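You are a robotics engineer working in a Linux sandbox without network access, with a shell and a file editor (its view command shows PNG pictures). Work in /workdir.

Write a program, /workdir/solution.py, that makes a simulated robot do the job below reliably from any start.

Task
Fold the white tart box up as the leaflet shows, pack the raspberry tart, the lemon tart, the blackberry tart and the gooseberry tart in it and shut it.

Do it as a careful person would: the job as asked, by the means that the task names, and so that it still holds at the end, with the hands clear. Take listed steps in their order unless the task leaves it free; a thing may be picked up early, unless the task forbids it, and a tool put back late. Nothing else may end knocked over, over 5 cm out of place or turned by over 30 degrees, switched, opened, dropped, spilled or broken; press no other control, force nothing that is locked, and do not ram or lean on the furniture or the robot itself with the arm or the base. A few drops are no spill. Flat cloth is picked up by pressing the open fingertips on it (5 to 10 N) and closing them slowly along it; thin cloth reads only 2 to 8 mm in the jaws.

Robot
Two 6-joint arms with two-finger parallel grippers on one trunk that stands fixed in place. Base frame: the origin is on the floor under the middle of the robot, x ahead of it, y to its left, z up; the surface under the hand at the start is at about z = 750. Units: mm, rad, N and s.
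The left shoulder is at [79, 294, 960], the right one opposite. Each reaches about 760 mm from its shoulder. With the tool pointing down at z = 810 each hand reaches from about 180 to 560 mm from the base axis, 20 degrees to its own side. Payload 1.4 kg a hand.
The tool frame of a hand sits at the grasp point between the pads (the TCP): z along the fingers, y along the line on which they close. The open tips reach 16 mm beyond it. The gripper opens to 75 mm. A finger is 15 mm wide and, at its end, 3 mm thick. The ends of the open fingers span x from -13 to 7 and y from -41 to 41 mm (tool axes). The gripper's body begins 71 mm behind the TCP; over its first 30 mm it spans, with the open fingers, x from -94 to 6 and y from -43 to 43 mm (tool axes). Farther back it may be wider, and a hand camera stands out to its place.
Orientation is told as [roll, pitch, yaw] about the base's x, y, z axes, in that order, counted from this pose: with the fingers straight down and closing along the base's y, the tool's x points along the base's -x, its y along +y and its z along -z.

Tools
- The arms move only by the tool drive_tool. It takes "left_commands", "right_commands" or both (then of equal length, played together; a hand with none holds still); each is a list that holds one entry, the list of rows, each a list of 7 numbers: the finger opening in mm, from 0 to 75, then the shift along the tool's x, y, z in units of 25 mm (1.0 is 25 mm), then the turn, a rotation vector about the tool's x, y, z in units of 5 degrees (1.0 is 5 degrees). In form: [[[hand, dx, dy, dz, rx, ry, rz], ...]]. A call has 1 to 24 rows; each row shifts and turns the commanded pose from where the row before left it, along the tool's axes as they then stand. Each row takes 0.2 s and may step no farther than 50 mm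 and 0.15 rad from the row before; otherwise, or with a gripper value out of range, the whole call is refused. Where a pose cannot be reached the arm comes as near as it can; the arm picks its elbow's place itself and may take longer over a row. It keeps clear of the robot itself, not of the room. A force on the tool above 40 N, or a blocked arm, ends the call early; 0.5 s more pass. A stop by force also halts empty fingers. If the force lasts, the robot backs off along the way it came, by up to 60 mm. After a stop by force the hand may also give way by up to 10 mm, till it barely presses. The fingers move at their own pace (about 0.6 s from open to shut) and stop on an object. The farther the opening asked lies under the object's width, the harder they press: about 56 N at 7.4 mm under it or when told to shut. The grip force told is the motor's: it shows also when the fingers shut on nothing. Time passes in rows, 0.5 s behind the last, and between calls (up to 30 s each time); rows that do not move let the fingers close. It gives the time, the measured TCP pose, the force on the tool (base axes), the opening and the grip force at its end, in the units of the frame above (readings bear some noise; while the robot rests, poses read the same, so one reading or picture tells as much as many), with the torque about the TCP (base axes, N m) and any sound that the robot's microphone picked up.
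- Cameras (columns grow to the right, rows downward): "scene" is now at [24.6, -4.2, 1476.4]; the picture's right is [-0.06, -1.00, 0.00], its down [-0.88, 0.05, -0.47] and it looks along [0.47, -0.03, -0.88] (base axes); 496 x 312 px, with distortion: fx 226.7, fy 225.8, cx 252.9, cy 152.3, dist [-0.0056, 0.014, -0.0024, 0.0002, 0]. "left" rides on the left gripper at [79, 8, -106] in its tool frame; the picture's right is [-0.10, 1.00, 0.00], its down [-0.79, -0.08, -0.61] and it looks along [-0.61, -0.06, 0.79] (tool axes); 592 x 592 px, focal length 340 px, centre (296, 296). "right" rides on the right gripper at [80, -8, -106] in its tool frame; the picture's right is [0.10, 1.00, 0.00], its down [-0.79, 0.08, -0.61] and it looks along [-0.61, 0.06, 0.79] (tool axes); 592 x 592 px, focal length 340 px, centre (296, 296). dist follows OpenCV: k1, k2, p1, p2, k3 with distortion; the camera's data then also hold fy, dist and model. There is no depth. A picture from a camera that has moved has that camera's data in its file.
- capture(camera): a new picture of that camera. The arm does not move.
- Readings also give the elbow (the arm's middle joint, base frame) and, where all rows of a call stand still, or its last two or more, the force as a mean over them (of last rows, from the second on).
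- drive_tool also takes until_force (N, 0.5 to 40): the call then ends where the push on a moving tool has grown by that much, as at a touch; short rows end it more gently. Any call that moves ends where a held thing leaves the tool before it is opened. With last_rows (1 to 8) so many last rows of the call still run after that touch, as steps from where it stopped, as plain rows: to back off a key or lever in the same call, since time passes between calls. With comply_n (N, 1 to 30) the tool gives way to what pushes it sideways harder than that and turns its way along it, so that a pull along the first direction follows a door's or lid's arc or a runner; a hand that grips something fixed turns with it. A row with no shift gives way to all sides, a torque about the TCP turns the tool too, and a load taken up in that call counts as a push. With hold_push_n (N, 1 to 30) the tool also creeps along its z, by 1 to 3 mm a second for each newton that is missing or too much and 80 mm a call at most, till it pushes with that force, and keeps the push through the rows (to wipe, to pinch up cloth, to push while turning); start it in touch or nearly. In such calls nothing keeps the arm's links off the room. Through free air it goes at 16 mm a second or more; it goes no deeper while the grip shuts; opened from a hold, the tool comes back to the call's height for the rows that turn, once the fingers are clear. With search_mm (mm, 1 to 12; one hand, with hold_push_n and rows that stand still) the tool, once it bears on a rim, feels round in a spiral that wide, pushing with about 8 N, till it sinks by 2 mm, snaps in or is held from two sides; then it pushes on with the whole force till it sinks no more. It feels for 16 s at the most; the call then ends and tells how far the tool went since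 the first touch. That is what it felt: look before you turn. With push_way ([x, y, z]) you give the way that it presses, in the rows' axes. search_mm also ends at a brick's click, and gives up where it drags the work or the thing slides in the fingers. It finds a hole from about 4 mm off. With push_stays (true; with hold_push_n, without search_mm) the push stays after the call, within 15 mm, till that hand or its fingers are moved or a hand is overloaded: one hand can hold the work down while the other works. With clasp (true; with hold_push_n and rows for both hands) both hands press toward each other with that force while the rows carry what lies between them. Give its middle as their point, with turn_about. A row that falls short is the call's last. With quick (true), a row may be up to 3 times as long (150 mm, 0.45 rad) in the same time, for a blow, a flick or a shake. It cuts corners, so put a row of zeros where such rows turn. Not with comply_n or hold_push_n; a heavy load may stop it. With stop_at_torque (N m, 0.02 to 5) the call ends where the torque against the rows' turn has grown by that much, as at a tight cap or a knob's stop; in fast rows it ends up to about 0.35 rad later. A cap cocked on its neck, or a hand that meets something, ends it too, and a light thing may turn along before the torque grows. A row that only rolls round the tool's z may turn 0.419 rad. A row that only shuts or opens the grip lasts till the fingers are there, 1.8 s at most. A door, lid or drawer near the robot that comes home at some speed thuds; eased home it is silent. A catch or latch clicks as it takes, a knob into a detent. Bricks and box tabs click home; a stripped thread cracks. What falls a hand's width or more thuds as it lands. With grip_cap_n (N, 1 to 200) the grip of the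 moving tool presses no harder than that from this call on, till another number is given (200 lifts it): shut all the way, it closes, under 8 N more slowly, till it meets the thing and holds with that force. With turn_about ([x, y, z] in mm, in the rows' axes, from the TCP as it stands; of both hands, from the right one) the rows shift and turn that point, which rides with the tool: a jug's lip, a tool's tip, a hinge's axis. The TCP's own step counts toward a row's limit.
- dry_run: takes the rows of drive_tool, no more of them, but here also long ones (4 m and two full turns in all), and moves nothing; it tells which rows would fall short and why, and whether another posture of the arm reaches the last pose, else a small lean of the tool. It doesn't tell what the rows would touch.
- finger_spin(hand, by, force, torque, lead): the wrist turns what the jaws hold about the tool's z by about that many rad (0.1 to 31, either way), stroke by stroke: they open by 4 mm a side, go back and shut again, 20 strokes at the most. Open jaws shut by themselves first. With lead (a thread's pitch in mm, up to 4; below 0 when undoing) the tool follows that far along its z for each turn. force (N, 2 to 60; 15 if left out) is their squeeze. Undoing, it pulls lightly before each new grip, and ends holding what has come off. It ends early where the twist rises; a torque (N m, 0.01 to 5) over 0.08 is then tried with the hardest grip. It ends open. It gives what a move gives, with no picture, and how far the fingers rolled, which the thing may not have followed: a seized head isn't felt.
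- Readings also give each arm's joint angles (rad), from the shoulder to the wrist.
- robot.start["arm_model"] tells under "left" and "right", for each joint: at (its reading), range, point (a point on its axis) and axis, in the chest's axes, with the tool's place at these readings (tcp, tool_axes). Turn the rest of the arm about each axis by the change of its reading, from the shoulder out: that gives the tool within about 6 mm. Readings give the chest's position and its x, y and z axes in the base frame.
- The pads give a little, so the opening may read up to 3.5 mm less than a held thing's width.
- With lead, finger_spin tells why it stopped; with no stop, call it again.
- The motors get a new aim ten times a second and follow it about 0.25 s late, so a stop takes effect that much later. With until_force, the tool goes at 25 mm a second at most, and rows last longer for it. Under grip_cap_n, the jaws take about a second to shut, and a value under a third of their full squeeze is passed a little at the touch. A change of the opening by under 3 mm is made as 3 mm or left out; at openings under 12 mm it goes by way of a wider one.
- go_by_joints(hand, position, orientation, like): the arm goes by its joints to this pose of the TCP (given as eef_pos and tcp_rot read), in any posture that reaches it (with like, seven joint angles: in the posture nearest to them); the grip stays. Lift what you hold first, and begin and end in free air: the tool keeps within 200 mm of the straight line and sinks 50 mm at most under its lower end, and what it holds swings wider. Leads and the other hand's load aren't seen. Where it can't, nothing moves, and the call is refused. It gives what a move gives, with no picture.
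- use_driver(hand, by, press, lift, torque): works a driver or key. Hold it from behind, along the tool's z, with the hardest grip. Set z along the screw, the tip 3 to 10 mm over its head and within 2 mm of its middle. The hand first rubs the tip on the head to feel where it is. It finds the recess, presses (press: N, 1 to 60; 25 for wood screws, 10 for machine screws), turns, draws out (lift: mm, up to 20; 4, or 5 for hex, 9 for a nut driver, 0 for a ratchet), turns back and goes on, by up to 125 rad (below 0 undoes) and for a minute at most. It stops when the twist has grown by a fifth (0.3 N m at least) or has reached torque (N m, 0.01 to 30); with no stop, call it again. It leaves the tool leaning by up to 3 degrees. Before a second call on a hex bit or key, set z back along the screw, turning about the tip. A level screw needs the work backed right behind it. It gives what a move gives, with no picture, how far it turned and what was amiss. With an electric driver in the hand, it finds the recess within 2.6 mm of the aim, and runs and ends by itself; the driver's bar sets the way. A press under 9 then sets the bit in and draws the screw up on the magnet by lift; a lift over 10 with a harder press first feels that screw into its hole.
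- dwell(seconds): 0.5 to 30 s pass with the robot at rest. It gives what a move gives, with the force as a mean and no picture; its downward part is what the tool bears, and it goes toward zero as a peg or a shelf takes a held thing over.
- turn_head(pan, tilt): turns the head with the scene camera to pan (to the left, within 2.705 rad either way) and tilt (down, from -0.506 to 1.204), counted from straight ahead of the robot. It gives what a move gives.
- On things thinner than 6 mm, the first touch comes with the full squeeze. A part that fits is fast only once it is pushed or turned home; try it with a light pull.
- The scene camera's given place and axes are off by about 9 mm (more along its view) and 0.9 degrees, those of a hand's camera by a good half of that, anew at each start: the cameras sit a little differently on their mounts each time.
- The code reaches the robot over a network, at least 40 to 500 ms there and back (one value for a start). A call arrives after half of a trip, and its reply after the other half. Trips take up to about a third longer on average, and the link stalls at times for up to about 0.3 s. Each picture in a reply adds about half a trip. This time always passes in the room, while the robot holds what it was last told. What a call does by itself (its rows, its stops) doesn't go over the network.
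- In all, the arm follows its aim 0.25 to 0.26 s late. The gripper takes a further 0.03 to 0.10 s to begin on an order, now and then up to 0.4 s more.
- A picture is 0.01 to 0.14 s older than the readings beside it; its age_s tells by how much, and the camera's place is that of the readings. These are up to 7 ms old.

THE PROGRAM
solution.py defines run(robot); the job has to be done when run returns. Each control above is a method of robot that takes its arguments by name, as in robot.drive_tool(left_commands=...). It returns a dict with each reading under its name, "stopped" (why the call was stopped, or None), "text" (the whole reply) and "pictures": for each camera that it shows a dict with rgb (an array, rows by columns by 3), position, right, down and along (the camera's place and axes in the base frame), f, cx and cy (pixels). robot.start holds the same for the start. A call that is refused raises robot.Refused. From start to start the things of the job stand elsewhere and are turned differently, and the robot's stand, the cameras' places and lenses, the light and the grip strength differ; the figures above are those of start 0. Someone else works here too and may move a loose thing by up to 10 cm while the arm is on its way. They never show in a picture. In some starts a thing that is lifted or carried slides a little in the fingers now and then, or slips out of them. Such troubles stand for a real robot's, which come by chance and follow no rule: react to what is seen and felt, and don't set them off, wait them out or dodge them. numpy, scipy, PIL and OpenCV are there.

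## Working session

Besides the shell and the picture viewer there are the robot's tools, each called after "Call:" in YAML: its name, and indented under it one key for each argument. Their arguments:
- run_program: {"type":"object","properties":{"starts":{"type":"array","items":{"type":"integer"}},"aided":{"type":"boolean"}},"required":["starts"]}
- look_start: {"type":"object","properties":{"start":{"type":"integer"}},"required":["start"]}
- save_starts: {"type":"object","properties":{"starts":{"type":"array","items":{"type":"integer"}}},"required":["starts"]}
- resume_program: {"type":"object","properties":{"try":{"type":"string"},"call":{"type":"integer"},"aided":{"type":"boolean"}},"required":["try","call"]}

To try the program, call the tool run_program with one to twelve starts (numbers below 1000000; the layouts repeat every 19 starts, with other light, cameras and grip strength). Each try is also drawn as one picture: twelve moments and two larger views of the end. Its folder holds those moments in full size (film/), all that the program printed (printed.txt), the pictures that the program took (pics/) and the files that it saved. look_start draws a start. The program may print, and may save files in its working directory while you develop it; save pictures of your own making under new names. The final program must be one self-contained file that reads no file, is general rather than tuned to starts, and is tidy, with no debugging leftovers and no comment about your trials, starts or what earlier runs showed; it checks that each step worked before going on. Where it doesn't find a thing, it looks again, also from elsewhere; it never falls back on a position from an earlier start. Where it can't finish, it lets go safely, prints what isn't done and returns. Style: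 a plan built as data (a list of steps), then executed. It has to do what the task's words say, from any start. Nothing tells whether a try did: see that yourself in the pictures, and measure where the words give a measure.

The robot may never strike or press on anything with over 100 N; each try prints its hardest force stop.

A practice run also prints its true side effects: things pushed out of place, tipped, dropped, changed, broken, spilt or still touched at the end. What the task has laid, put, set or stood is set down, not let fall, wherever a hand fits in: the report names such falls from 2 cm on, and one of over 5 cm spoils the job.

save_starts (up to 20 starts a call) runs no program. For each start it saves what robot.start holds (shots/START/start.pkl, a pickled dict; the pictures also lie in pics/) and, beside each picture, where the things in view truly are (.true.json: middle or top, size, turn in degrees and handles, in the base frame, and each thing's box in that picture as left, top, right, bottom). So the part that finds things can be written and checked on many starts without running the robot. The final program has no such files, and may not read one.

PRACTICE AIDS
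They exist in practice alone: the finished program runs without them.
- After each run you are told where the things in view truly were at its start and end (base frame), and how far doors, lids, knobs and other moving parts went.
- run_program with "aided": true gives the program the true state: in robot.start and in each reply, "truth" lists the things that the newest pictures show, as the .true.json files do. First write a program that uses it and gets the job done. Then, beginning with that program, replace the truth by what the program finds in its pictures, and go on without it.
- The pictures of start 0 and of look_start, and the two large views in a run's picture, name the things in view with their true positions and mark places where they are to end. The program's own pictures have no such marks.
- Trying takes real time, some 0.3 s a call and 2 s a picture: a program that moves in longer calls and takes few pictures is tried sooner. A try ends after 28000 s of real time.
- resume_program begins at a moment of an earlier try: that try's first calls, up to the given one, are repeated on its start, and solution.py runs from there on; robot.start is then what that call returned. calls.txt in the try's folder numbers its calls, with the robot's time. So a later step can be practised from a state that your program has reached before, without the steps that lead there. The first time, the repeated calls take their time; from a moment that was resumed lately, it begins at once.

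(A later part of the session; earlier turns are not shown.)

```bash
cd /workdir && cat src/a_base.py src/c_arm.py src/d_rig.py
```

```text
import cv2
import numpy as np
from scipy.ndimage import map_coordinates
from scipy.optimize import least_squares
from scipy.spatial.transform import Rotation

HANDS = ("left", "right")
TABLE = 750.0
CARD = 3.0
DOWN = np.diag([-1.0, 1.0, -1.0])
TIP = np.array([1.0, 0.0, 16.0])
EX, EY, EZ = np.eye(3)


class Trouble(Exception):
    """A step that cannot be finished."""


def turn(vector):
    """The rotation matrix of a rotation vector."""
    x, y, z = vector
    angle = np.sqrt(x * x + y * y + z * z)
    if angle < 1e-9:
        return np.eye(3)
    k = np.array([[0, -z, y], [z, 0, -x], [-y, x, 0]]) / angle
    return np.eye(3) + np.sin(angle) * k + (1 - np.cos(angle)) * k @ k


def about(axis, degrees):
    return turn(np.asarray(axis, float) * np.radians(degrees))


def rotvec(matrix):
    return Rotation.from_matrix(matrix).as_rotvec()


def orthonormal(matrix):
    u, _, vt = np.linalg.svd(matrix)
    return u @ vt


def read_pose(reply, hand):
    rotation = Rotation.from_euler("xyz", reply[hand + "_tcp_rot"]).as_matrix() @ DOWN
    return np.array(reply[hand + "_eef_pos"], float), rotation


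class Chain:
    """The kinematics of one arm as its motors read it."""

    JOINTS = [0, 1, 3, 4, 5, 6]
    # The give of each joint in rad per N m: in its motor, which the readings show, and behind it, which they don't.
    GIVE = np.array([1 / 300] * 3 + [1 / 11] * 3)
    HIDDEN_GIVE = np.array([0.0012, 0.0012, 0.0016, 0.0065, 0.0065, 0.0065])
    # How far friction lets each joint trail its command.
    FRICTION = np.array([0.0005, 0.003, 0.003, 0.008, 0.009, 0.009])

    def __init__(self, start, hand):
        model = start["arm_model"][hand]
        axes, origin = np.array(start["chest axes"]).T, np.array(start["chest position"])
        self.at = np.array(model["at"])[self.JOINTS]
        self.limits = np.array(model["range"])[self.JOINTS]
        self.points = np.array(model["point"])[self.JOINTS] @ axes.T + origin
        self.axes = np.array(model["axis"])[self.JOINTS] @ axes.T
        self.axes /= np.linalg.norm(self.axes, axis=1)[:, None]
        self.tcp = axes @ np.array(model["tcp"]) + origin
        self.tool = orthonormal(axes @ np.array(model["tool_axes"]).T)

    def forward(self, q):
        """TCP position and rotation, and each joint's point and axis."""
        rotation, shift = np.eye(3), np.zeros(3)
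        points, axes = np.empty((6, 3)), np.empty((6, 3))
        for i in range(6):
            points[i], axes[i] = rotation @ self.points[i] + shift, rotation @ self.axes[i]
            rotation = rotation @ turn(self.axes[i] * (q[i] - self.at[i]))
            shift = points[i] - rotation @ self.points[i]
        return rotation @ self.tcp + shift, rotation @ self.tool, points, axes

    def inverse(self, position, rotation, q):
        """The joint angles near q for a TCP pose, or None."""
        q = np.array(q, float)
        for _ in range(25):
            p, r, points, axes = self.forward(q)
            miss = np.r_[(position - p) / 200, rotvec(rotation @ r.T)]
            if np.abs(miss).max() < 2e-4:
                return q
            jac = np.r_[np.cross(axes, p - points).T / 200, axes.T]
            step = np.linalg.solve(jac.T @ jac + 1e-4 * np.eye(6), jac.T @ miss)
            q += step * min(1.0, 0.5 / np.abs(step).max())
            q[2] = max(q[2], 0.3)
        return None

    def room(self, q):
        """How far the joints are from their nearest stop, or from the stretched elbow."""
        return min((q - self.limits[:, 0]).min(), (self.limits[:, 1] - q).min(), q[2] - 0.4)

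    def effort(self, q, push):
        """The joints' torques with which the finger tips push with this force."""
        position, rotation, points, axes = self.forward(q)
        return np.cross(axes, position + rotation @ TIP - points) @ push / 1000

    def weight(self, q):
        """The torque of the links' weight on each joint."""
        _, rotation, points, axes = self.forward(q)
        centres = [(points[1] + points[2]) / 2, (points[2] + points[3]) / 2, points[4], points[5] + rotation[:, 2] * 45]
        torque = np.zeros(6)
        for centre, mass, last in zip(centres, (1.5, 1.0, 0.8, 0.75), (2, 3, 4, 6)):
            arm = centre - points[:last]
            torque[:last] += mass * 9.81e-3 * (arm[:, 0] * axes[:last, 1] - arm[:, 1] * axes[:last, 0])
        return torque
def hand_balls(width):
    """The hand as balls (x, y, z, radius) in the tool frame."""
    finger = [(1, 1, 12, 4), (-3, 2, 0, 7), (-1, 4, -16, 7), (-16, 4, -14, 8), (-2, 6, -34, 9), (-22, 7, -32, 10),
              (-38, 7, -36, 9), (-3, 10, -54, 10), (-28, 10, -54, 12), (-56, 10, -54, 11), (-84, 10, -60, 11)]
    balls = [(x, side * (y + width / 2), z, r) for x, y, z, r in finger for side in (-1, 1)]
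    balls += [(x, y, -80, 17) for x in (-10, -44, -78) for y in (-28, 0, 28)]
    balls += [(-44, 0, z, 31) for z in (-112, -140, -168)] + [(79, 0, -112, 21), (45, 0, -120, 9), (15, 0, -122, 9)]
    return np.array(balls, float)


def gap_between(a, b):
    """The least distance between two sets of balls."""
    return (np.linalg.norm(a[:, None, :3] - b[None, :, :3], axis=2) - a[:, None, 3] - b[None, :, 3]).min()


class Arm:
    """One arm: its command, and the errors between what its motors read and where it truly is."""

    # Joint offsets, sag of three joints per N m, turn and shift of the camera on its mount.
    PRIOR = np.r_[np.zeros(6), 0.0012, 0.0016, 0.0065, np.zeros(6)]
    SPREAD = np.r_[np.full(6, 0.035), 0.0007, 0.0007, 0.002, np.full(3, 0.007), np.full(3, 4.0)]
    TIP_CORNER = np.array([5.9, 1.7, 15.7])

    def __init__(self, start, hand):
        self.hand, self.chain = hand, Chain(start, hand)
        self.errors = self.PRIOR.copy()
        self.command = read_pose(start, hand)
        self.q, self.lead = self.joints(start), np.zeros(6)
        view = View(start["pictures"][hand])
        position, rotation = self.command
        self.mount = rotation.T @ (view.position - position), rotation.T @ view.rotation
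        self.sightings, self.touches, self.tips = [], [], None

    def joints(self, reply):
        q = np.array(reply[self.hand + "_joint angles"])[Chain.JOINTS]
        exact = self.chain.inverse(*read_pose(reply, self.hand), q)
        return q if exact is None else exact

    def bend(self, weight, errors):
        return errors[:6] + np.r_[0, errors[6:9], 0, 0] * weight

    def true_pose(self, q, errors=None, weight=None):
        errors = self.errors if errors is None else errors
        weight = self.chain.weight(q) if weight is None else weight
        return self.chain.forward(q + self.bend(weight, errors))[:2]

    def camera_on(self, pose, errors=None):
        errors = self.errors if errors is None else errors
        return pose[0] + pose[1] @ (self.mount[0] + errors[12:]), pose[1] @ self.mount[1] @ turn(errors[9:12])

    def solve(self, position, rotation, q):
        """The motor angles that truly put the TCP at this pose, or None."""
        bend = self.bend(self.chain.weight(q), self.errors)
        true = self.chain.inverse(position, rotation, q + bend)
        return None if true is None else true - self.bend(self.chain.weight(true - bend), self.errors)

    def balls(self, q, width):
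        """The hand, wrist and forearm as balls in the base frame."""
        position, rotation, points, _ = self.chain.forward(q + self.errors[:6])
        balls = hand_balls(width)
        balls[:, :3] = balls[:, :3] @ rotation.T + position
        links = [np.r_[points[2] + (points[3] - points[2]) * share, 42] for share in np.linspace(0, 1, 7)]
        return np.vstack([balls, np.r_[points[4], 42], np.r_[(points[3] + points[4]) / 2, 40]] + links)

    def body_gap(self, q, width):
        """How far the hand and wrist are from the robot's platform and from the arms' feet."""
        x, y, z, radius = self.balls(q, width)[:-7].T
        platform = np.hypot(np.maximum(x - 146, 0), np.maximum(z - 835, 0))
        foot = np.hypot(np.maximum(np.hypot(x - 60, np.abs(y) - 300) - 40, 0), np.maximum(z - 990, 0))
        return (np.minimum(platform, foot) - radius).min()

    def misfits(self, errors, box):
        """Everything that was seen and felt against the model, in standard deviations."""
        parts = [(errors - self.PRIOR) / self.SPREAD]
        for q, weight, position, rotation, whiten in self.sightings:
            p, r = self.camera_on(self.true_pose(q, errors, weight), errors)
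            parts.append(whiten @ np.r_[rotvec((box.rotation @ rotation).T @ r), box.local(p) - position])
        for q, weight, corner, z in self.touches:
            p, r = self.true_pose(q, errors, weight)
            parts.append([((p + r @ corner)[2] - z) / 0.7])
        if self.tips is not None:
            view, pixels, width = self.tips
            corners = np.array([self.TIP_CORNER * [1, side, 1] + [0, side * width / 2, 0] for side in (-1, 1)])
            parts.append((view.project(corners, self.camera_on((np.zeros(3), np.eye(3)), errors)) - pixels).ravel() / 1.0)
        return np.concatenate(parts)

    def add_sighting(self, q, fit, box):
        position, rotation, covariance, _ = fit
        to_box = np.eye(6)
        to_box[3:, 3:] = box.rotation.T
        covariance = to_box @ covariance @ to_box.T + np.diag([0.003 ** 2] * 3 + [0.8 ** 2] * 3)
        whiten = np.linalg.inv(np.linalg.cholesky(covariance))
        self.sightings.append((q, self.chain.weight(q), box.local(position), box.rotation.T @ rotation, whiten))


def calibrate(arms, box, guess):
    """Fits both arms' errors and the blank's place to all sightings; gives the blank's frame."""
    spread = np.array([10.0, 10.0, 0.03])

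    def misfits(x):
        frame = Frame(*x[30:])
        return np.concatenate([arm.misfits(x[15 * i:15 * i + 15], frame) for i, arm in enumerate(arms)]
                              + [(x[30:] - guess.values) / spread])

    x = np.concatenate([arm.errors for arm in arms] + [box.values])
    x = least_squares(misfits, x, x_scale=np.r_[Arm.SPREAD, Arm.SPREAD, spread], loss="soft_l1", f_scale=2.0, max_nfev=12).x
    for i, arm in enumerate(arms):
        arm.errors = x[15 * i:15 * i + 15]
    return Frame(*x[30:])
def attitude(yaw, lean=0.0, tilt=0.0):
    """A hand's rotation in the box frame, in degrees.

    At yaw 0 the fingers close along Y and the camera is on the -X side. Lean swings the finger tips away
    from the camera's side; tilt swings them toward the tool's +y.
    """
    return about(EZ, yaw) @ about(EY, -lean) @ about(EX, tilt) @ DOWN


class Pose:
    """The middle of the finger tips, the hand's rotation, its opening and the force that it pushes with."""

    def __init__(self, tip, rotation, width=0.0, push=(0, 0, 0)):
        self.tip, self.rotation, self.width, self.push = np.array(tip, float), rotation, float(width), np.array(push, float)

    def but(self, tip=None, rotation=None, width=None, push=None, shift=(0, 0, 0)):
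        return Pose((self.tip if tip is None else np.array(tip, float)) + shift, self.rotation if rotation is None else rotation,
                    self.width if width is None else width, self.push if push is None else push)

    def toward(self, other, share):
        return Pose(self.tip + (other.tip - self.tip) * share, self.rotation @ turn(rotvec(self.rotation.T @ other.rotation) * share),
                    self.width + (other.width - self.width) * share, self.push + (other.push - self.push) * share)


class Rig:
    """Moves the finger tips to true poses in the box frame."""

    def __init__(self, robot):
        self.robot, self.reply = robot, robot.start
        self.arms = {hand: Arm(robot.start, hand) for hand in HANDS}
        self.box = Frame(400, 0, 0)
        self.trim = {hand: np.zeros(3) for hand in HANDS}
        self.goals = {hand: Pose(EZ, DOWN) for hand in HANDS}
        self.goals = {hand: self.where(hand) for hand in HANDS}

    def set_box(self, box):
        """Takes a new estimate of the box's frame; the hands stay where they are."""
        change = box.rotation.T @ self.box.rotation
        for hand, goal in self.goals.items():
            self.goals[hand] = Pose(box.local(self.box.world(goal.tip)), change @ goal.rotation, goal.width, change @ goal.push)
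            self.trim[hand] = change @ self.trim[hand]
        self.box = box

    def joints(self, hand):
        """The joints' angles, less what the hand's push has bent them by."""
        arm = self.arms[hand]
        q = arm.joints(self.reply)
        return q - arm.chain.effort(q, self.box.rotation @ self.goals[hand].push) * Chain.HIDDEN_GIVE

    def where(self, hand):
        """The pose that the hand has got to."""
        arm = self.arms[hand]
        position, rotation = arm.true_pose(self.joints(hand))
        return Pose(self.box.local(position + rotation @ TIP), self.box.rotation.T @ rotation, self.reply[hand + "_width"])

    def force(self, hand):
        return np.array(self.reply[hand + "_contact_force"]) @ self.box.rotation

    def joints_for(self, hand, pose, q, trim=np.zeros(3)):
        rotation = self.box.rotation @ pose.rotation
        return self.arms[hand].solve(self.box.world(pose.tip + trim) - rotation @ TIP, rotation, q)

    def fill(self, start, poses, speed, spin):
        """The poses with so many more between them that no row is longer than speed (mm) or spin (degrees)."""
        rows = []
        for pose in poses:
            length = max((np.linalg.norm(pose.tip - start.tip) + np.linalg.norm(pose.push - start.push)) / speed,
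                         np.degrees(np.linalg.norm(rotvec(start.rotation.T @ pose.rotation))) / spin,
                         np.linalg.norm(pose.push - start.push) / 4)
            count = max(1, int(np.ceil(length - 1e-3)))
            rows += [start.toward(pose, (i + 1) / count) for i in range(count)]
            start = pose
        return rows

    def rows_for(self, hand, poses):
        """The rows of drive_tool for these poses, and the arm's state after each."""
        arm = self.arms[hand]
        (position, rotation), q, lead, rows, angles = arm.command, arm.q, arm.lead, [], []
        for pose in poses:
            before, q = q, self.joints_for(hand, pose, q, self.trim[hand])
            if q is not None:
                lead = np.clip(lead + 2 * (q - before), -Chain.FRICTION, Chain.FRICTION)
                command = q + lead + arm.chain.effort(q, self.box.rotation @ pose.push) * (Chain.GIVE + Chain.HIDDEN_GIVE)
            if q is None or arm.chain.room(command) < 0.035:
                raise Trouble(f"the {hand} hand cannot reach {np.round(pose.tip)} of the box")
            p, r = arm.chain.forward(command)[:2]
            row = np.r_[np.clip(pose.width, 0, 75), rotation.T @ (p - position) / 25, rotvec(rotation.T @ r) / np.radians(5)]
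            rows.append([float(value) for value in row])
            angles.append((q, lead, (p, r)))
            position, rotation = p, r
        return rows, angles

    def move(self, paths, speed=35.0, spin=6.5, rest=0, **options):
        """Takes each hand through its list of poses; says whether no stop came in between."""
        poses = {hand: self.fill(self.goals[hand], path, speed, spin) for hand, path in paths.items()}
        count = max(map(len, poses.values())) + rest
        poses = {hand: path + path[-1:] * (count - len(path)) for hand, path in poses.items()}
        planned = {hand: self.rows_for(hand, path) for hand, path in poses.items()}
        for first in range(0, count, 24):
            last = min(first + 24, count)
            commands = {hand + "_commands": [rows[first:last]] for hand, (rows, _) in planned.items()}
            self.reply = self.robot.drive_tool(**commands, **options)
            short = [hand for hand in paths if f"{hand} hand out of reach" in self.reply["text"]]
            for hand, (rows, angles) in planned.items():
                arm = self.arms[hand]
                (arm.q, arm.lead, arm.command), self.goals[hand] = angles[last - 1], poses[hand][last - 1]
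                if self.reply["stopped"] or hand in short:
                    self.take_over(hand)
            self.after(list(paths))
            if short:
                raise Trouble(f"the {short[0]} arm is in the robot's own way")
            if self.reply["stopped"]:
                return False
        return True

    def take_over(self, hand):
        """Goes on from where the hand is, after a call that was cut short."""
        arm = self.arms[hand]
        arm.q, arm.command = arm.joints(self.reply), read_pose(self.reply, hand)
        arm.lead, self.trim[hand] = np.zeros(6), np.zeros(3)
        self.goals[hand] = self.goals[hand].but(push=np.zeros(3))
        self.goals[hand] = self.where(hand).but(width=self.goals[hand].width)

    def after(self, hands):
        pass

    def go(self, hand, *path, **options):
        return self.move({hand: list(path)}, **options)

    def settle(self, hand, within=1.0, rounds=3, axes=(1, 1, 1)):
        """Shifts the command until the tips rest at their goal despite the joints' friction."""
        for _ in range(rounds):
            miss = (self.goals[hand].tip - self.where(hand).tip) * axes
            if np.linalg.norm(miss) < within:
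                return
            self.trim[hand] = np.clip(self.trim[hand] + 0.7 * miss, -12, 12)
            self.go(hand, self.goals[hand])

    def look(self, camera):
        """A new picture; a hand's camera is put where the calibration has it."""
        view = View(self.robot.capture(camera=camera)["pictures"][camera])
        if camera in HANDS:
            arm = self.arms[camera]
            view.position, view.rotation = arm.camera_on(arm.true_pose(self.joints(camera)))
        return view
```

```bash
cd /workdir && cat src/b_vision.py src/dev.py mkx.py fake.py lg last.py crop.py; head -8 crease.py
```

```text
# The box frame has its origin on the table under the middle of the base, X across the box and away
# from the robot, Y toward the double front wall, Z up.
HALF_OUTLINE = [
    (0, 193.6), (30.5, 193.6), (32.5, 196.4), (62, 196.4), (64, 193.6), (81.3, 193.6), (84, 147.3), (84, 140.7),
    (89.5, 140.7), (89.5, 147.2), (124, 147.2), (134, 127), (134, 88), (135.6, 88), (135.6, -88), (134, -88),
    (134, -124), (124, -144.6), (89.5, -144.6), (82.5, -144.6), (82.5, -147), (90, -148.7), (97, -153),
    (110, -168), (123, -192), (123, -291), (83, -308), (81.5, -314), (76, -314), (66, -355), (0, -355)]
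OUTLINE = np.array(HALF_OUTLINE + [(-x, y) for x, y in HALF_OUTLINE[::-1]], float)
SLOTS = [np.array([(x, 82.5), (x + 36, 82.5), (x + 36, 86.7), (x, 86.7)]) for x in (-65, 29)]


def edge_samples(polygon, step=4.0):
    """Points along a polygon that runs clockwise round the card, and their normals away from the card."""
    points, normals = [], []
    for a, b in zip(polygon, np.roll(polygon, -1, 0)):
        length = np.linalg.norm(b - a)
        if length >= 8:
            along = (b - a) / length
            for s in np.linspace(2, length - 2, max(2, int(length / step))):
                points.append(np.r_[a + along * s, CARD])
                normals.append([-along[1], along[0], 0])
    return np.array(points), np.array(normals)


BLANK_EDGES = [np.concatenate(parts) for parts in zip(*map(edge_samples, [OUTLINE] + SLOTS))]


class View:
    """A picture and the pose of its camera."""

    def __init__(self, picture):
        self.rgb = np.ascontiguousarray(picture["rgb"])
        self.focal = np.array([picture["f"], picture.get("fy", picture["f"])])
        self.centre = np.array([picture["cx"], picture["cy"]])
        self.dist = np.array(picture.get("dist", np.zeros(5)), float)
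        self.position = np.array(picture["position"], float)
        self.rotation = orthonormal(np.array([picture["right"], picture["down"], picture["along"]]).T)
        self.size = np.array(self.rgb.shape[1::-1])

    def project(self, points, pose=None):
        position, rotation = pose or (self.position, self.rotation)
        local = (points - position) @ rotation
        depth = np.maximum(local[..., 2], 1e-3)
        x, y = local[..., 0] / depth, local[..., 1] / depth
        if self.dist.any():
            k1, k2, p1, p2, k3 = self.dist
            r2 = np.minimum(x * x + y * y, 3.0)
            k = 1 + r2 * (k1 + r2 * (k2 + r2 * k3))
            x, y = x * k + 2 * p1 * x * y + p2 * (r2 + 2 * x * x), y * k + p1 * (r2 + 2 * y * y) + 2 * p2 * x * y
        return np.stack([x, y], -1) * self.focal + self.centre

    def rays(self, pixels):
        xy = (np.asarray(pixels, float) - self.centre) / self.focal
        if self.dist.any():
            xy = cv2.undistortPoints(xy.reshape(-1, 1, 2), np.eye(3), self.dist).reshape(xy.shape)
        return np.concatenate([xy, np.ones(xy.shape[:-1] + (1,))], -1) @ self.rotation.T

    def on_level(self, pixels, z):
        rays = self.rays(pixels)
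        return self.position + rays * ((z - self.position[2]) / rays[..., 2])[..., None]

    def inside(self, pixels, border=4):
        return ((pixels > border) & (pixels < self.size - 1 - border)).all(-1)

    def whiteness(self, blur=0.8):
        """High on the card, low on the wood."""
        return np.log(cv2.GaussianBlur(self.rgb[..., 2].astype(np.float32), (0, 0), blur) + 20)

    def dark(self):
        """Where the black parts of the robot are."""
        value = self.rgb.max(2)
        mask = (value < 0.5 * np.percentile(value, 75)).astype(np.uint8)
        return cv2.dilate(cv2.morphologyEx(mask, cv2.MORPH_OPEN, np.ones((7, 7))), np.ones((9, 9))) > 0


class Frame:
    """Where the box lies on the table."""

    def __init__(self, x, y, yaw):
        self.values = np.array([x, y, yaw], float)
        self.origin, self.rotation = np.array([x, y, TABLE]), turn([0, 0, yaw])

    def world(self, points):
        return np.asarray(points, float) @ self.rotation.T + self.origin

    def local(self, points):
        return (np.asarray(points, float) - self.origin) @ self.rotation


def image_edges(view, pose, points, normals, hidden):
    """The pixels of edge points, their outward normals in the picture, and which of them can be seen."""
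    pixels = view.project(points, pose)
    along = view.project(points + 0.5 * np.cross(normals, EZ), pose) - pixels
    across = np.c_[-along[:, 1], along[:, 0]] / (np.linalg.norm(along, axis=1)[:, None] + 1e-9)
    across *= np.sign((across * (view.project(points + 0.5 * normals, pose) - pixels)).sum(1))[:, None]
    seen = view.inside(pixels)
    seen[seen] = ~hidden[pixels[seen, 1].astype(int), pixels[seen, 0].astype(int)]
    return pixels, across, seen


def nearest_steps(white, pixels, across, reach):
    """The strongest step from card to wood within reach of each pixel, and a weight for it."""
    offsets = np.arange(-reach - 1, reach + 1.01, 0.25)
    line = pixels[:, None] + across[:, None] * offsets[None, :, None]
    profile = map_coordinates(white, [line[..., 1], line[..., 0]], order=1, mode="nearest")
    steps = profile[:, :-8] - profile[:, 8:]
    best, height = steps.argmax(1), steps.max(1)
    weight = np.clip(height / 0.12, 0, 1) * (height > 0.035) * (best > 0) * (best < steps.shape[1] - 1)
    return pixels + across * offsets[4:-4][best][:, None], weight


def fit_camera(view, points, normals, span):
    """The pose of a hand's camera from known card edges, its covariance, and the share of edges that fit."""
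    white, hidden = view.whiteness(), view.dark()
    pixels, across, seen = image_edges(view, None, points, normals, hidden)
    if seen.sum() < 40:
        return None
    smooth = cv2.GaussianBlur(white, (0, 0), 3)
    slope = np.stack([cv2.Sobel(smooth, cv2.CV_32F, 1, 0), cv2.Sobel(smooth, cv2.CV_32F, 0, 1)], -1) / 8
    steps = np.arange(-span, span + 1e-6, 0.012)
    grid = np.stack(np.meshgrid(steps, steps, steps[::2][np.abs(steps[::2]) < 0.06]), -1).reshape(-1, 3)
    local = (points[seen] - view.position) @ view.rotation @ Rotation.from_rotvec(grid).as_matrix()
    trial = np.clip(local[..., :2] / local[..., 2:] * view.focal + view.centre, 0, view.size - 1).astype(int)
    score = np.clip(-(slope[trial[..., 1], trial[..., 0]] * across[seen]).sum(-1), -0.012, 0.012).sum(1)
    prior = np.diag([1 / 0.05 ** 2] * 3 + [1 / 8.0 ** 2] * 3)
    best = None
    for _ in range(3):
        first = grid[score.argmax()]
        score[np.linalg.norm(grid - first, axis=1) < 0.035] = -np.inf
        position, rotation = view.position.copy(), view.rotation @ turn(first)
        for reach in (14, 10, 8, 6, 4, 3, 2.5, 2.5):
            pixels, across_now, seen_now = image_edges(view, (position, rotation), points, normals, hidden)
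            normal = across_now[seen_now]
            found, weight = nearest_steps(white, pixels[seen_now], normal, reach)
            for _ in range(3):
                local = (points[seen_now] - position) @ rotation
                miss = ((local[:, :2] / local[:, 2:] * view.focal + view.centre - found) * normal).sum(1)
                pull = np.c_[normal, -(normal * local[:, :2]).sum(1) / local[:, 2]] * view.focal[0] / local[:, 2:]
                jac = np.c_[np.cross(pull, local), -pull @ rotation.T]
                trust = weight / (1 + (4 * miss / reach) ** 2)
                information = jac.T @ (jac * trust[:, None]) + prior
                away = np.r_[rotvec(view.rotation.T @ rotation), position - view.position]
                step = -np.linalg.solve(information, jac.T @ (trust * miss) + prior @ away)
                position, rotation = position + step[3:], rotation @ turn(step[:3])
        share = ((np.abs(miss) < 1.1) & (weight > 0)).sum() / max(seen_now.sum(), 40)
        if best is None or share > best[3]:
            best = position, rotation, 4 * np.linalg.inv(information), share
        if share > 0.85:
            break
    return best


def find_finger_tips(pictures):
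    """The pixels of the two open finger tips, from pictures with changing backgrounds."""
    value = np.median([cv2.GaussianBlur(p.max(2).astype(np.float32), (0, 0), 0.6) for p in pictures], 0)
    tips = []
    for left in (140, 330):
        window = cv2.resize(value[210:330, left:left + 120], None, fx=4, fy=4, interpolation=cv2.INTER_LINEAR)
        level = (np.percentile(window, 4) + np.percentile(window, 70)) / 2
        _, labels = cv2.connectedComponents((window < level).astype(np.uint8))
        lowest = labels[-1][labels[-1] > 0]
        if not len(lowest):
            return None
        rows, columns = np.nonzero(labels == np.bincount(lowest).argmax())
        if rows.min() < 8:
            return None
        tips.append([left + (columns[rows <= rows.min() + 10].mean() - 1.5) / 4, 210 + (rows.min() - 2) / 4])
    return np.array(tips)
import pickle
BOTH = True
np.set_printoptions(linewidth=200, suppress=True, precision=1)
SHORT = {'right side': 'NS', 'left side': 'FS', 'right front ear': 'NFe', 'left front ear': 'FFe', 'right back ear': 'NBe', 'left back ear': 'FBe',
         'front wall': 'FW', 'wall top': 'WT', 'inner wall': 'IW', 'back wall': 'BW', 'lid': 'LID', 'right lid wing': 'NW', 'left lid wing': 'FWg', 'lid flap': 'FL'}
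def say(*a):
    with open('log.txt', 'a') as f: print(*a, file=f)
def tbox(r):
    t = [t for t in r.get('truth', []) if t['name'] == 'white tart box']
    return t[0] if t else None
def angles(r):
    return {SHORT[t['name'][15:]]: t['now'] for t in r.get('truth', []) if 'now' in t and t['name'][15:] in SHORT}
class Spy:
    def __init__(s, robot): s.r = robot; s.n = 0; s.start = robot.start; s.Refused = robot.Refused; s.last = robot.start
    def __getattr__(s, k):
        f = getattr(s.r, k)
        def g(*a, **kw):
            s.n += 1; s.last = f(*a, **kw); return s.last
        return g
def dev_after(self, hands):
    r = self.reply; b = tbox(r)
    with open('rec.pkl', 'ab') as f: pickle.dump(dict(n=self.robot.n, hands=hands, r={k: v for k, v in r.items() if k != 'pictures'}, q={h: a.q for h, a in self.arms.items()}, m={h: a.joints(r) for h, a in self.arms.items()}), f)
    o = f"#{self.robot.n}"
    for h in HANDS:
        g, w = self.goals[h], self.where(h)
        if h not in hands and (w.tip[2] > 60 or not BOTH): continue
        o += f" {h[0]} g{g.tip.round(0).astype(int).tolist()} e{(w.tip-g.tip).round(1).tolist()} w{w.width:.0f} F{self.force(h).round(0).astype(int).tolist()} r{np.degrees(rotvec(w.rotation@g.rotation.T)).round(0).astype(int).tolist()} M{(np.array(r[h+'_ft_torque'])@self.box.rotation*100).round().astype(int).tolist()} G{r[h+'_gripper_force']:.0f}".replace(', ', ',')
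    if b: o += f" B{int(b['centre'][0])},{int(b['centre'][1])},{int(b['centre'][2])},{int((b['yaw']) % 360 - 180)}" + (f" tilt{b['tilt']}" if b['tilt'] else '')
    o += ' ' + ' '.join(f"{k}{v:.0f}" for k, v in sorted(angles(r).items()) if abs(v) >= 1)
    snd = [l for l in r['text'].split('\n') if not l.startswith(('stops so far', 't:', 'left_', 'right_', 'chest', 'head pan', 'left joints allow', 'right joints allow', 'stopped'))]
    say(o, r['stopped'] or '', *snd); checkpoint(self, 'at', quiet=True)
Rig.after = dev_after
def dev_calibrate(rig, n=6):
    b = tbox(rig.robot.start); guess = Frame(b['centre'][0], b['centre'][1], np.radians(b['yaw'] - 180)); rig.set_box(guess)
    park = {h: Pose(rig.box.local([230, 400 * s, 930]), rig.box.rotation.T @ attitude(0), 75) for h, s in (('left', 1), ('right', -1))}
    rig.park = park
    rig.move({h: [park[h]] for h in HANDS}); rig.look('scene')
    rng = np.random.default_rng(1)
    for h in HANDS[::-1]:
        arm = rig.arms[h]; pics = []
        while len(pics) < n:
            T = np.array([rng.uniform(-60, 60), rng.uniform(-150, 60) if h == 'right' else rng.uniform(0, 120), 0])
            W = rig.box.world(T) - arm.chain.points[0]; az = np.degrees(np.arctan2(W[1], W[0]) - rig.box.values[2])
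            R = attitude(az, rng.uniform(0, 25)) @ DOWN @ attitude(np.linspace(-80, 80, n)[len(pics)], rng.uniform(-10, 15), rng.uniform(-20, 20))
            tip = T - R @ np.array([-0.3, 0, 0.95]) * rng.uniform(190, 300) - R @ np.array([79, 0, -122])
            if tip[2] < 40 or tip[0] > 90: continue
            try: qs = rig.rows_for(h, rig.fill(rig.goals[h], [Pose(tip, R, 75), park[h]], 35, 7))[1]
            except Trouble: continue
            if min(arm.body_gap(q, 75) for q, *_ in qs) < 45: continue
            rig.go(h, Pose(tip, R, 75)); v = rig.look(h); pics.append(v.rgb)
            f = fit_camera(v, rig.box.world(BLANK_EDGES[0]), BLANK_EDGES[1] @ rig.box.rotation.T, 0.12)
            if f and f[3] > 0.7: arm.add_sighting(arm.joints(rig.reply), f, rig.box)
        arm.tips = v, find_finger_tips(pics), rig.reply[h + '_width']
        rig.go(h, park[h])
    rig.set_box(calibrate(list(rig.arms.values()), rig.box, guess))
    for h in HANDS: rig.goals[h] = rig.where(h)
    checkpoint(rig, 'cal')
import base64, io
RESUME = None
class _P(pickle.Pickler):
    def persistent_id(s, o): return 'spy' if isinstance(o, Spy) else None
    def reducer_override(s, o):
        if isinstance(o, type) and o.__name__ in globals() and globals()[o.__name__] is o and o.__module__ == __name__:
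            return eval, (f"__import__('builtins').DEVG['{o.__name__}']",)
        return NotImplemented
import builtins; builtins.DEVG = globals()
def checkpoint(rig, name, extra=None, quiet=False):
    reply = rig.reply; rig.reply = {k: v for k, v in reply.items() if k != 'pictures'}
    for a in rig.arms.values():
        if a.tips is not None: a.tips[0].rgb = None
    f = io.BytesIO(); _P(f).dump((rig, rig.robot.n, extra)); rig.reply = reply
    open(f'ck_{name}_{rig.robot.n}.pkl', 'wb').write(f.getvalue())
    if not quiet: say('== checkpoint', name, rig.robot.n)
def restore(robot):
    spy = Spy(robot)
    class U(pickle.Unpickler):
        def persistent_load(s, pid): return spy
    rig, spy.n, extra = U(io.BytesIO(base64.b64decode(RESUME))).load()
    if not hasattr(rig, 'goals'):
        rig.trim = {h: np.zeros(3) for h in HANDS}; rig.goals = {h: Pose(EZ, DOWN) for h in HANDS}; rig.goals = {h: rig.where(h) for h in HANDS}; rig.park = {h: Pose(*p, 75) for h, p in rig.park.items()}
    for a in rig.arms.values():
        if not hasattr(a, 'lead'): a.lead = np.zeros(6)
    return rig, extra
def from_truth(rig):
    b = tbox(rig.reply) or tbox(rig.robot.last)
    if not b: return
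    rig.set_box(Frame(b['centre'][0], b['centre'][1], np.radians(b['yaw'] - 180)))
"""mkx.py [run-glob checkpoint]: builds solution.py from src + dev + exp.py"""
import sys,glob,base64
s='\n\n'.join(open(f).read() for f in sorted(glob.glob('src/[a-z]_*.py'))+['src/dev.py','exp.py'])
if len(sys.argv)>2:
    f=sorted(glob.glob(f'runs/{sys.argv[1]}*/ck_'+(f'at_{sys.argv[2]}.pkl' if sys.argv[2].isdigit() else f'{sys.argv[2]}_*.pkl')))[-1]; print(f)
    s+=f"\nRESUME={base64.b64encode(open(f,'rb').read())!r}\n"
open('solution.py','w').write(s); compile(s,'s','exec')
"""kinematic stand-in: checks reach and arm-arm clearance of a resumed experiment"""
import runpy,sys,os,numpy as np,pickle,traceback
G=runpy.run_path('solution.py'); g=G['run'].__globals__
os.makedirs('/tmp/fk',exist_ok=True); os.chdir('/tmp/fk'); open('log.txt','w')
class Fake:
    class Refused(Exception): pass
    start={}
    def rep(s):
        r={'text':'','stopped':None,'t':0}
        for h,a in s.rig.arms.items():
            p,R=a.chain.forward(a.q)[:2]
            r[h+'_eef_pos']=p; r[h+'_tcp_rot']=g['Rotation'].from_matrix(R@g['DOWN']).as_euler('xyz'); r[h+'_joint angles']=np.insert(a.q,2,0)
            r[h+'_width']=s.rig.goals[h].width; r[h+'_contact_force']=[0,0,0]; r[h+'_gripper_force']=0; r[h+'_ft_torque']=[0,0,0]
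        return r
    def __getattr__(s,k): return lambda **kw: s.rep()
F=Fake(); old=g['restore']
def restore(robot):
    rig,e=old(robot); F.rig=rig; return rig,e
import collections; g['angles']=lambda r:collections.defaultdict(lambda:30.); g['restore']=restore; g['checkpoint']=lambda *a,**k:None
Rig=g['Rig']; rows_for=Rig.rows_for; pend={}
def rf(self,hand,poses):
    o=rows_for(self,hand,poses); pend[hand]=o; return o
Rig.rows_for=rf
def after(self,hands):
    self.reply=F.rep(); n=len(pend[hands[0]][0]); worst=1e9; low=1e9
    for i in range(n):
        B=[a.balls(pend[h][1][i][0],pend[h][0][i][0]) if h in hands else a.balls(a.q,self.goals[h].width) for h,a in self.arms.items()]
        worst=min(worst,g['gap_between'](*B)); low=min([low]+[(b[4:,2]-b[4:,3]).min()-750 for b,h in zip(B,self.arms) if not self.goals[h].push.any()])
    body=min(self.arms[h].body_gap(x[0],40) for h in hands for x in pend[h][1])
    if worst<30 or low<-1 or body<30: print('call',self.robot.n,hands,'gap',round(worst),'low',round(low),'body',round(body))
if 'drag' in g:
    od=g['drag']
    def nd(rig,h,x,y,th,*a,**k): od(rig,h,x,y,th,*a,**k); rig.set_box(g['Frame'](x,y,np.radians(th)))
    g['drag']=nd
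Rig.after=after; Rig.look=lambda s,c: s.robot.capture(camera=c)
try: G['run'](F); print('fake ok')
except Exception as e: print('FAKE FAIL',repr(e),[f'{f.name}:{f.line[:80]}' for f in traceback.extract_tb(e.__traceback__)[1:-2]][-3:])
#!/bin/bash
d=$(ls -d /workdir/runs/${2}* | tail -1); echo $d; tail -n ${1:-60} $d/log.txt | cut -c1-${W:-200}; tail -5 $d/printed.txt 2>/dev/null | cut -c1-300
import sys,glob,os
from mont import mont
d=sorted(glob.glob('runs/*'))[-1] if len(sys.argv)<4 else sorted(glob.glob('runs/'+sys.argv[3]))[-1]
fs=sorted(glob.glob(d+'/pics/*.png'))[-int(sys.argv[1]):]
mont(fs,'v/a.png',min(4,len(fs)),float(sys.argv[2]))
import sys,glob,cv2
from mont import mont
n,x0,y0,x1,y1=map(int,sys.argv[1:6]); sc=float(sys.argv[6])
d=sorted(glob.glob('runs/*'))[-1]; fs=sorted(glob.glob(d+'/pics/*t.png'))[-n:]
mont([cv2.imread(f)[y0:y1,x0:x1] for f in fs],'v/a.png',int(sys.argv[7]) if len(sys.argv)>7 else 2,sc)
class Crease:
    def __init__(s, key, point, out, length, flip=False):
        s.key=key; s.p, s.u, s.L = np.r_[point, CARD], np.r_[out, 0.], length
        s.axis = np.cross(s.u, EZ)
        y = s.u * (-1 if flip else 1); s.side = -1 if flip else 1
        s.R = np.c_[np.cross(y, -EZ), y, -EZ]
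    def pose(s, d, phi, w, z=0, push=0, jaws=None):
        R = about(s.axis, phi) @ s.R
```

Call:
resume_program:
  try: "025_start14"
  call: 28
  aided: true

```text
start 14: the program ran to its end; ended at 156 s after 40 calls; force stops 0; side effects: none; picture: runs/033_start14/film.png
truly, at the start (base frame, mm): white tart box middle [350.0, -206.0, 751.0], turned 161.0 degrees; raspberry tart middle [378.0, 179.0, 763.0], turned -114.0 degrees; white tart box inside top [349.0, -208.0, 753.0], turned 161.0 degrees; lemon tart middle [343.0, 100.0, 763.0], turned -114.0 degrees; blackberry tart middle [456.0, 145.0, 763.0], turned -114.0 degrees; gooseberry tart middle [422.0, 66.0, 763.0], turned -114.0 degrees; small baking sheet middle [400.0, 123.0, 755.0], turned -114.0 degrees; white tart box right front ear middle [284.0, -59.0, 751.0], turned to -0.0 degrees (shut 90.0, open 0.0); white tart box right side middle [245.0, -170.0, 751.0], turned to 0.0 degrees (shut 90.0, open 0.0); white tart box front wall middle [388.0, -96.0, 751.0], turned to -0.0 degrees (shut 90.0, open 0.0); white tart box wall top middle [397.0, -70.0, 751.0], turned to -0.0 degrees (shut 90.0, open 0.0); white tart box inner wall middle [406.0, -44.0, 751.0], turned to 0.0 degrees (shut 90.0, open 0.0); white tart box right back ear middle [207.0, -279.0, 751.0], turned to 0.0 degrees (shut 90.0, open 0.0); white tart box left front ear middle [493.0, -131.0, 751.0], turned to -0.0 degrees (shut 90.0, open 0.0); white tart box left side middle [455.0, -242.0, 751.0], turned to 0.0 degrees (shut 90.0, open 0.0); white tart box back wall middle [312.0, -316.0, 751.0], turned to -0.0 degrees (shut 90.0, open 0.0)
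truly, at the end (base frame, mm): white tart box middle [358.0, -221.0, 752.0], turned 166.0 degrees; raspberry tart middle [378.0, 179.0, 763.0], turned -114.0 degrees; white tart box inside top [358.0, -223.0, 753.0], turned 166.0 degrees; lemon tart middle [343.0, 100.0, 763.0], turned -114.0 degrees; blackberry tart middle [456.0, 145.0, 763.0], turned -114.0 degrees; gooseberry tart middle [422.0, 66.0, 763.0], turned -114.0 degrees; white tart box right side middle [264.0, -198.0, 774.0], turned to 66.2 degrees (shut 90.0, open 0.0); white tart box right front ear middle [293.0, -84.0, 774.0], turned to 0.1 degrees (shut 90.0, open 0.0); white tart box right back ear middle [236.0, -310.0, 774.0], turned to 0.0 degrees (shut 90.0, open 0.0); white tart box front wall middle [386.0, -108.0, 752.0], turned to 0.2 degrees (shut 90.0, open 0.0); white tart box back wall middle [330.0, -334.0, 752.0], turned to 0.1 degrees (shut 90.0, open 0.0); white tart box wall top middle [393.0, -81.0, 752.0], turned to -0.0 degrees (shut 90.0, open 0.0); white tart box inner wall middle [400.0, -55.0, 752.0], turned to -0.0 degrees (shut 90.0, open 0.0); white tart box left side middle [464.0, -248.0, 759.0], turned to 18.9 degrees (shut 90.0, open 0.0); white tart box left front ear middle [493.0, -134.0, 759.0], turned to -0.1 degrees (shut 90.0, open 0.0); white tart box left back ear middle [436.0, -360.0, 759.0], turned to 0.0 degrees (shut 90.0, open 0.0)
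truly, parts that move: white tart box right front ear turns from 90 (shut) to 0 (open) degrees: -0 at the start, -0 to 0.1 on the way, 0.1 at the end; white tart box right side turns from 90 (shut) to 0 (open) degrees: 0 at the start, 0 to 117.3 on the way, 66.2 at the end; white tart box front wall turns from 90 (shut) to 0 (open) degrees: -0 at the start, -0 to 0.2 on the way, 0.2 at the end; white tart box wall top turns from 90 (shut) to 0 (open) degrees: -0 at the start, -0 to -0 on the way, -0 at the end; white tart box inner wall turns from 90 (shut) to 0 (open) degrees: 0 at the start, 0 to 0 on the way, -0 at the end; white tart box right back ear turns from 90 (shut) to 0 (open) degrees: 0 at the start, 0 to 0 on the way, 0 at the end; white tart box left front ear turns from 90 (shut) to 0 (open) degrees: -0 at the start, -0.1 to -0 on the way, -0.1 at the end; white tart box left side turns from 90 (shut) to 0 (open) degrees: 0 at the start, 0 to 41.5 on the way, 18.9 at the end
```

```bash
cd /workdir && ./lg 70
```

```text
/workdir/runs/033_start14
#29 r g[0,-50,23] e[-8.6,-1.2,3.8] w75 F[1,0,1] r[0,1,0] M[-7,6,7] G0 B350,-206,751,-19  
#30 r g[0,-50,3] e[-1.1,0.4,0.0] w75 F[-3,1,16] r[0,0,0] M[-53,-9,11] G0 B350,-206,751,-19  
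#31 r g[59,-63,3] e[-16.0,-1.1,0.8] w75 F[-8,1,10] r[0,4,-2] M[-30,-11,-13] G0 B385,-227,751,-18  
#32 r g[59,-63,23] e[-0.2,2.2,0.2] w75 F[0,0,-3] r[1,0,0] M[5,-2,-3] G0 B387,-227,751,-18  
#33 r g[108,0,23] e[-3.2,-3.1,1.8] w75 F[-1,-1,2] r[0,1,0] M[-3,2,-2] G0 B387,-227,751,-18  
#34 r g[108,0,6] e[-0.4,-1.1,-0.2] w75 F[-5,-3,2] r[0,0,0] M[-7,0,2] G0 B387,-227,751,-18  
#35 r g[108,0,1] e[-0.2,0.4,-0.7] w75 F[2,-2,26] r[0,0,0] M[-5,79,-7] G0 B387,-227,751,-18  
#36 r g[103,0,2] e[4.5,1.6,0.8] w69 F[2,-2,25] r[1,-1,0] M[2,73,2] G11 B388,-227,751,-18  
#37 r g[99,0,12] e[3.8,-0.1,0.4] w67 F[5,0,23] r[0,-1,1] M[2,72,-2] G8 B388,-227,751,-18 FS27 
#38 r g[96,0,18] e[4.7,0.5,0.7] w64 F[7,-1,18] r[0,-1,1] M[8,45,2] G8 B387,-227,751,-18 FS42 
#39 r g[96,0,18] e[-16.1,1.7,-12.0] w0 F[1,0,14] r[2,4,0] M[0,-6,-2] G23 B386,-227,751,-18 FS18 
#40 r g[100,0,20] e[6.4,2.2,1.4] w74 F[5,1,18] r[1,-1,1] M[-8,30,-10] G0 B383,-225,751,-18 FS18 
#41 r g[104,0,48] e[6.7,2.5,1.8] w75 F[-6,-3,0] r[1,-2,0] M[-2,-4,-8] G0 B381,-225,751,-17 FS18 
#42 r g[110,0,35] e[-1.6,0.2,1.0] w75 F[-1,-1,2] r[0,0,0] M[-7,4,-3] G0 B381,-225,751,-17 FS18 
#43 r g[110,0,5] e[1.3,1.4,0.9] w75 F[0,1,2] r[0,0,0] M[-8,-1,-5] G0 B381,-225,751,-17 FS18 
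#44 r g[110,0,5] e[1.8,2.1,0.5] w45 F[0,-1,2] r[0,0,0] M[-3,0,-4] G0 B376,-224,752,-17 FS18 
#45 r g[86,0,36] e[-1.0,0.7,-1.6] w0 F[3,1,-2] r[0,0,0] M[-7,0,5] G41 B365,-223,752,-16 FS19 
#46 r g[62,0,26] e[-10.5,-3.3,-9.3] w0 F[1,-1,3] r[-1,4,1] M[4,7,1] G41 B365,-223,752,-16 FS19 
#47 r g[62,0,26] e[-5.5,-1.1,-5.4] w0 F[1,0,2] r[0,2,0] M[1,9,3] G41 B365,-223,752,-16 FS19 
#48 r g[86,0,64] e[-0.2,-0.5,-2.7] w45 F[1,0,-2] r[0,0,0] M[7,-2,3] G0 B365,-223,752,-16 FS19 
#49 r g[-108,0,23] e[-3.1,-7.2,2.9] w74 F[0,1,2] r[-1,1,0] M[-2,9,1] G0 B365,-223,752,-16 FS19 
#50 r g[-108,0,6] e[0.0,-0.3,-0.4] w74 F[0,-1,2] r[0,0,0] M[-1,6,7] G0 B365,-223,752,-16 FS19 
#51 r g[-108,0,1] e[-1.3,-0.8,0.9] w74 F[0,0,30] r[0,1,0] M[26,19,3] G0 B365,-223,751,-16 FS19 
#52 r g[-108,0,2] e[-0.3,-1.2,0.5] w74 F[-7,0,23] r[-1,-1,-1] M[4,-108,3] G0 B365,-223,751,-16 FS19 
#53 r g[-108,0,2] e[-0.6,-0.8,0.9] w74 F[0,2,25] r[0,0,-1] M[13,-15,0] G0 B365,-223,751,-16 FS19 
#54 r g[-108,0,2] e[-0.3,-1.1,0.7] w74 F[-8,0,22] r[0,0,-1] M[2,-105,5] G0 B365,-223,751,-16 FS19 
#55 r g[-103,0,2] e[2.7,-0.8,0.6] w57 F[-1,0,23] r[-1,-1,0] M[5,-64,-6] G12 B364,-222,751,-15 FS19 
#56 r g[-105,0,12] e[6.4,-1.6,-0.4] w56 F[-4,0,29] r[-1,-3,0] M[11,-111,6] G13 B364,-222,751,-15 FS19 NS22 
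#57 r g[-102,0,18] e[6.2,-2.2,0.2] w54 F[-1,1,34] r[-1,-2,0] M[17,-98,11] G14 B364,-222,751,-15 FS19 NS38 
#58 r g[-102,0,18] e[5.9,-2.3,0.3] w54 F[1,1,33] r[-1,-2,0] M[11,-80,6] G14 B364,-222,751,-15 FS19 NS38 
#59 r g[-110,0,23] e[4.8,-1.9,0.0] w73 F[3,1,32] r[-1,-2,0] M[17,-87,0] G0 B364,-222,751,-15 FS19 NS18 
#60 r g[-116,0,48] e[-4.0,-0.8,-0.3] w75 F[2,3,-1] r[0,1,0] M[-2,6,5] G0 B364,-222,752,-15 FS19 NS18 
#61 r g[-110,0,35] e[-2.5,-1.2,1.2] w75 F[1,0,0] r[0,0,0] M[-1,5,-5] G0 B364,-222,752,-15 FS19 NS18 
#62 r g[-110,0,5] e[-0.5,1.4,-0.3] w75 F[0,1,3] r[0,0,0] M[0,14,-6] G0 B364,-222,752,-15 FS19 NS18 
#63 r g[-110,0,5] e[0.5,0.7,-0.6] w45 F[-2,-1,3] r[0,0,0] M[4,-3,-4] G0 B360,-220,751,-15 FS19 NS18 
#64 r g[-86,0,36] e[2.5,-1.6,2.9] w2 F[-2,0,10] r[-1,-1,0] M[4,-26,-3] G22 B362,-222,751,-15 FS19 NS87 
#65 r g[-69,0,31] e[2.8,-2.0,3.4] w2 F[4,0,12] r[-1,-1,0] M[-11,-21,2] G22 B362,-222,751,-15 FS19 NS117 
#66 r g[-62,0,25] e[4.0,2.1,-4.5] w4 F[-2,-1,4] r[1,-1,0] M[-5,-11,-1] G2 B379,-224,751,-15 FS19 NS115 
#67 r g[-62,0,25] e[4.1,2.1,-4.5] w4 F[-2,0,3] r[1,-1,0] M[-4,-7,-3] G2 B379,-224,751,-15 FS19 NS115 
#68 r g[-86,0,64] e[2.2,3.7,-2.4] w45 F[1,0,-3] r[1,0,0] M[9,-1,4] G0 B358,-221,752,-14 FS19 NS66 
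```

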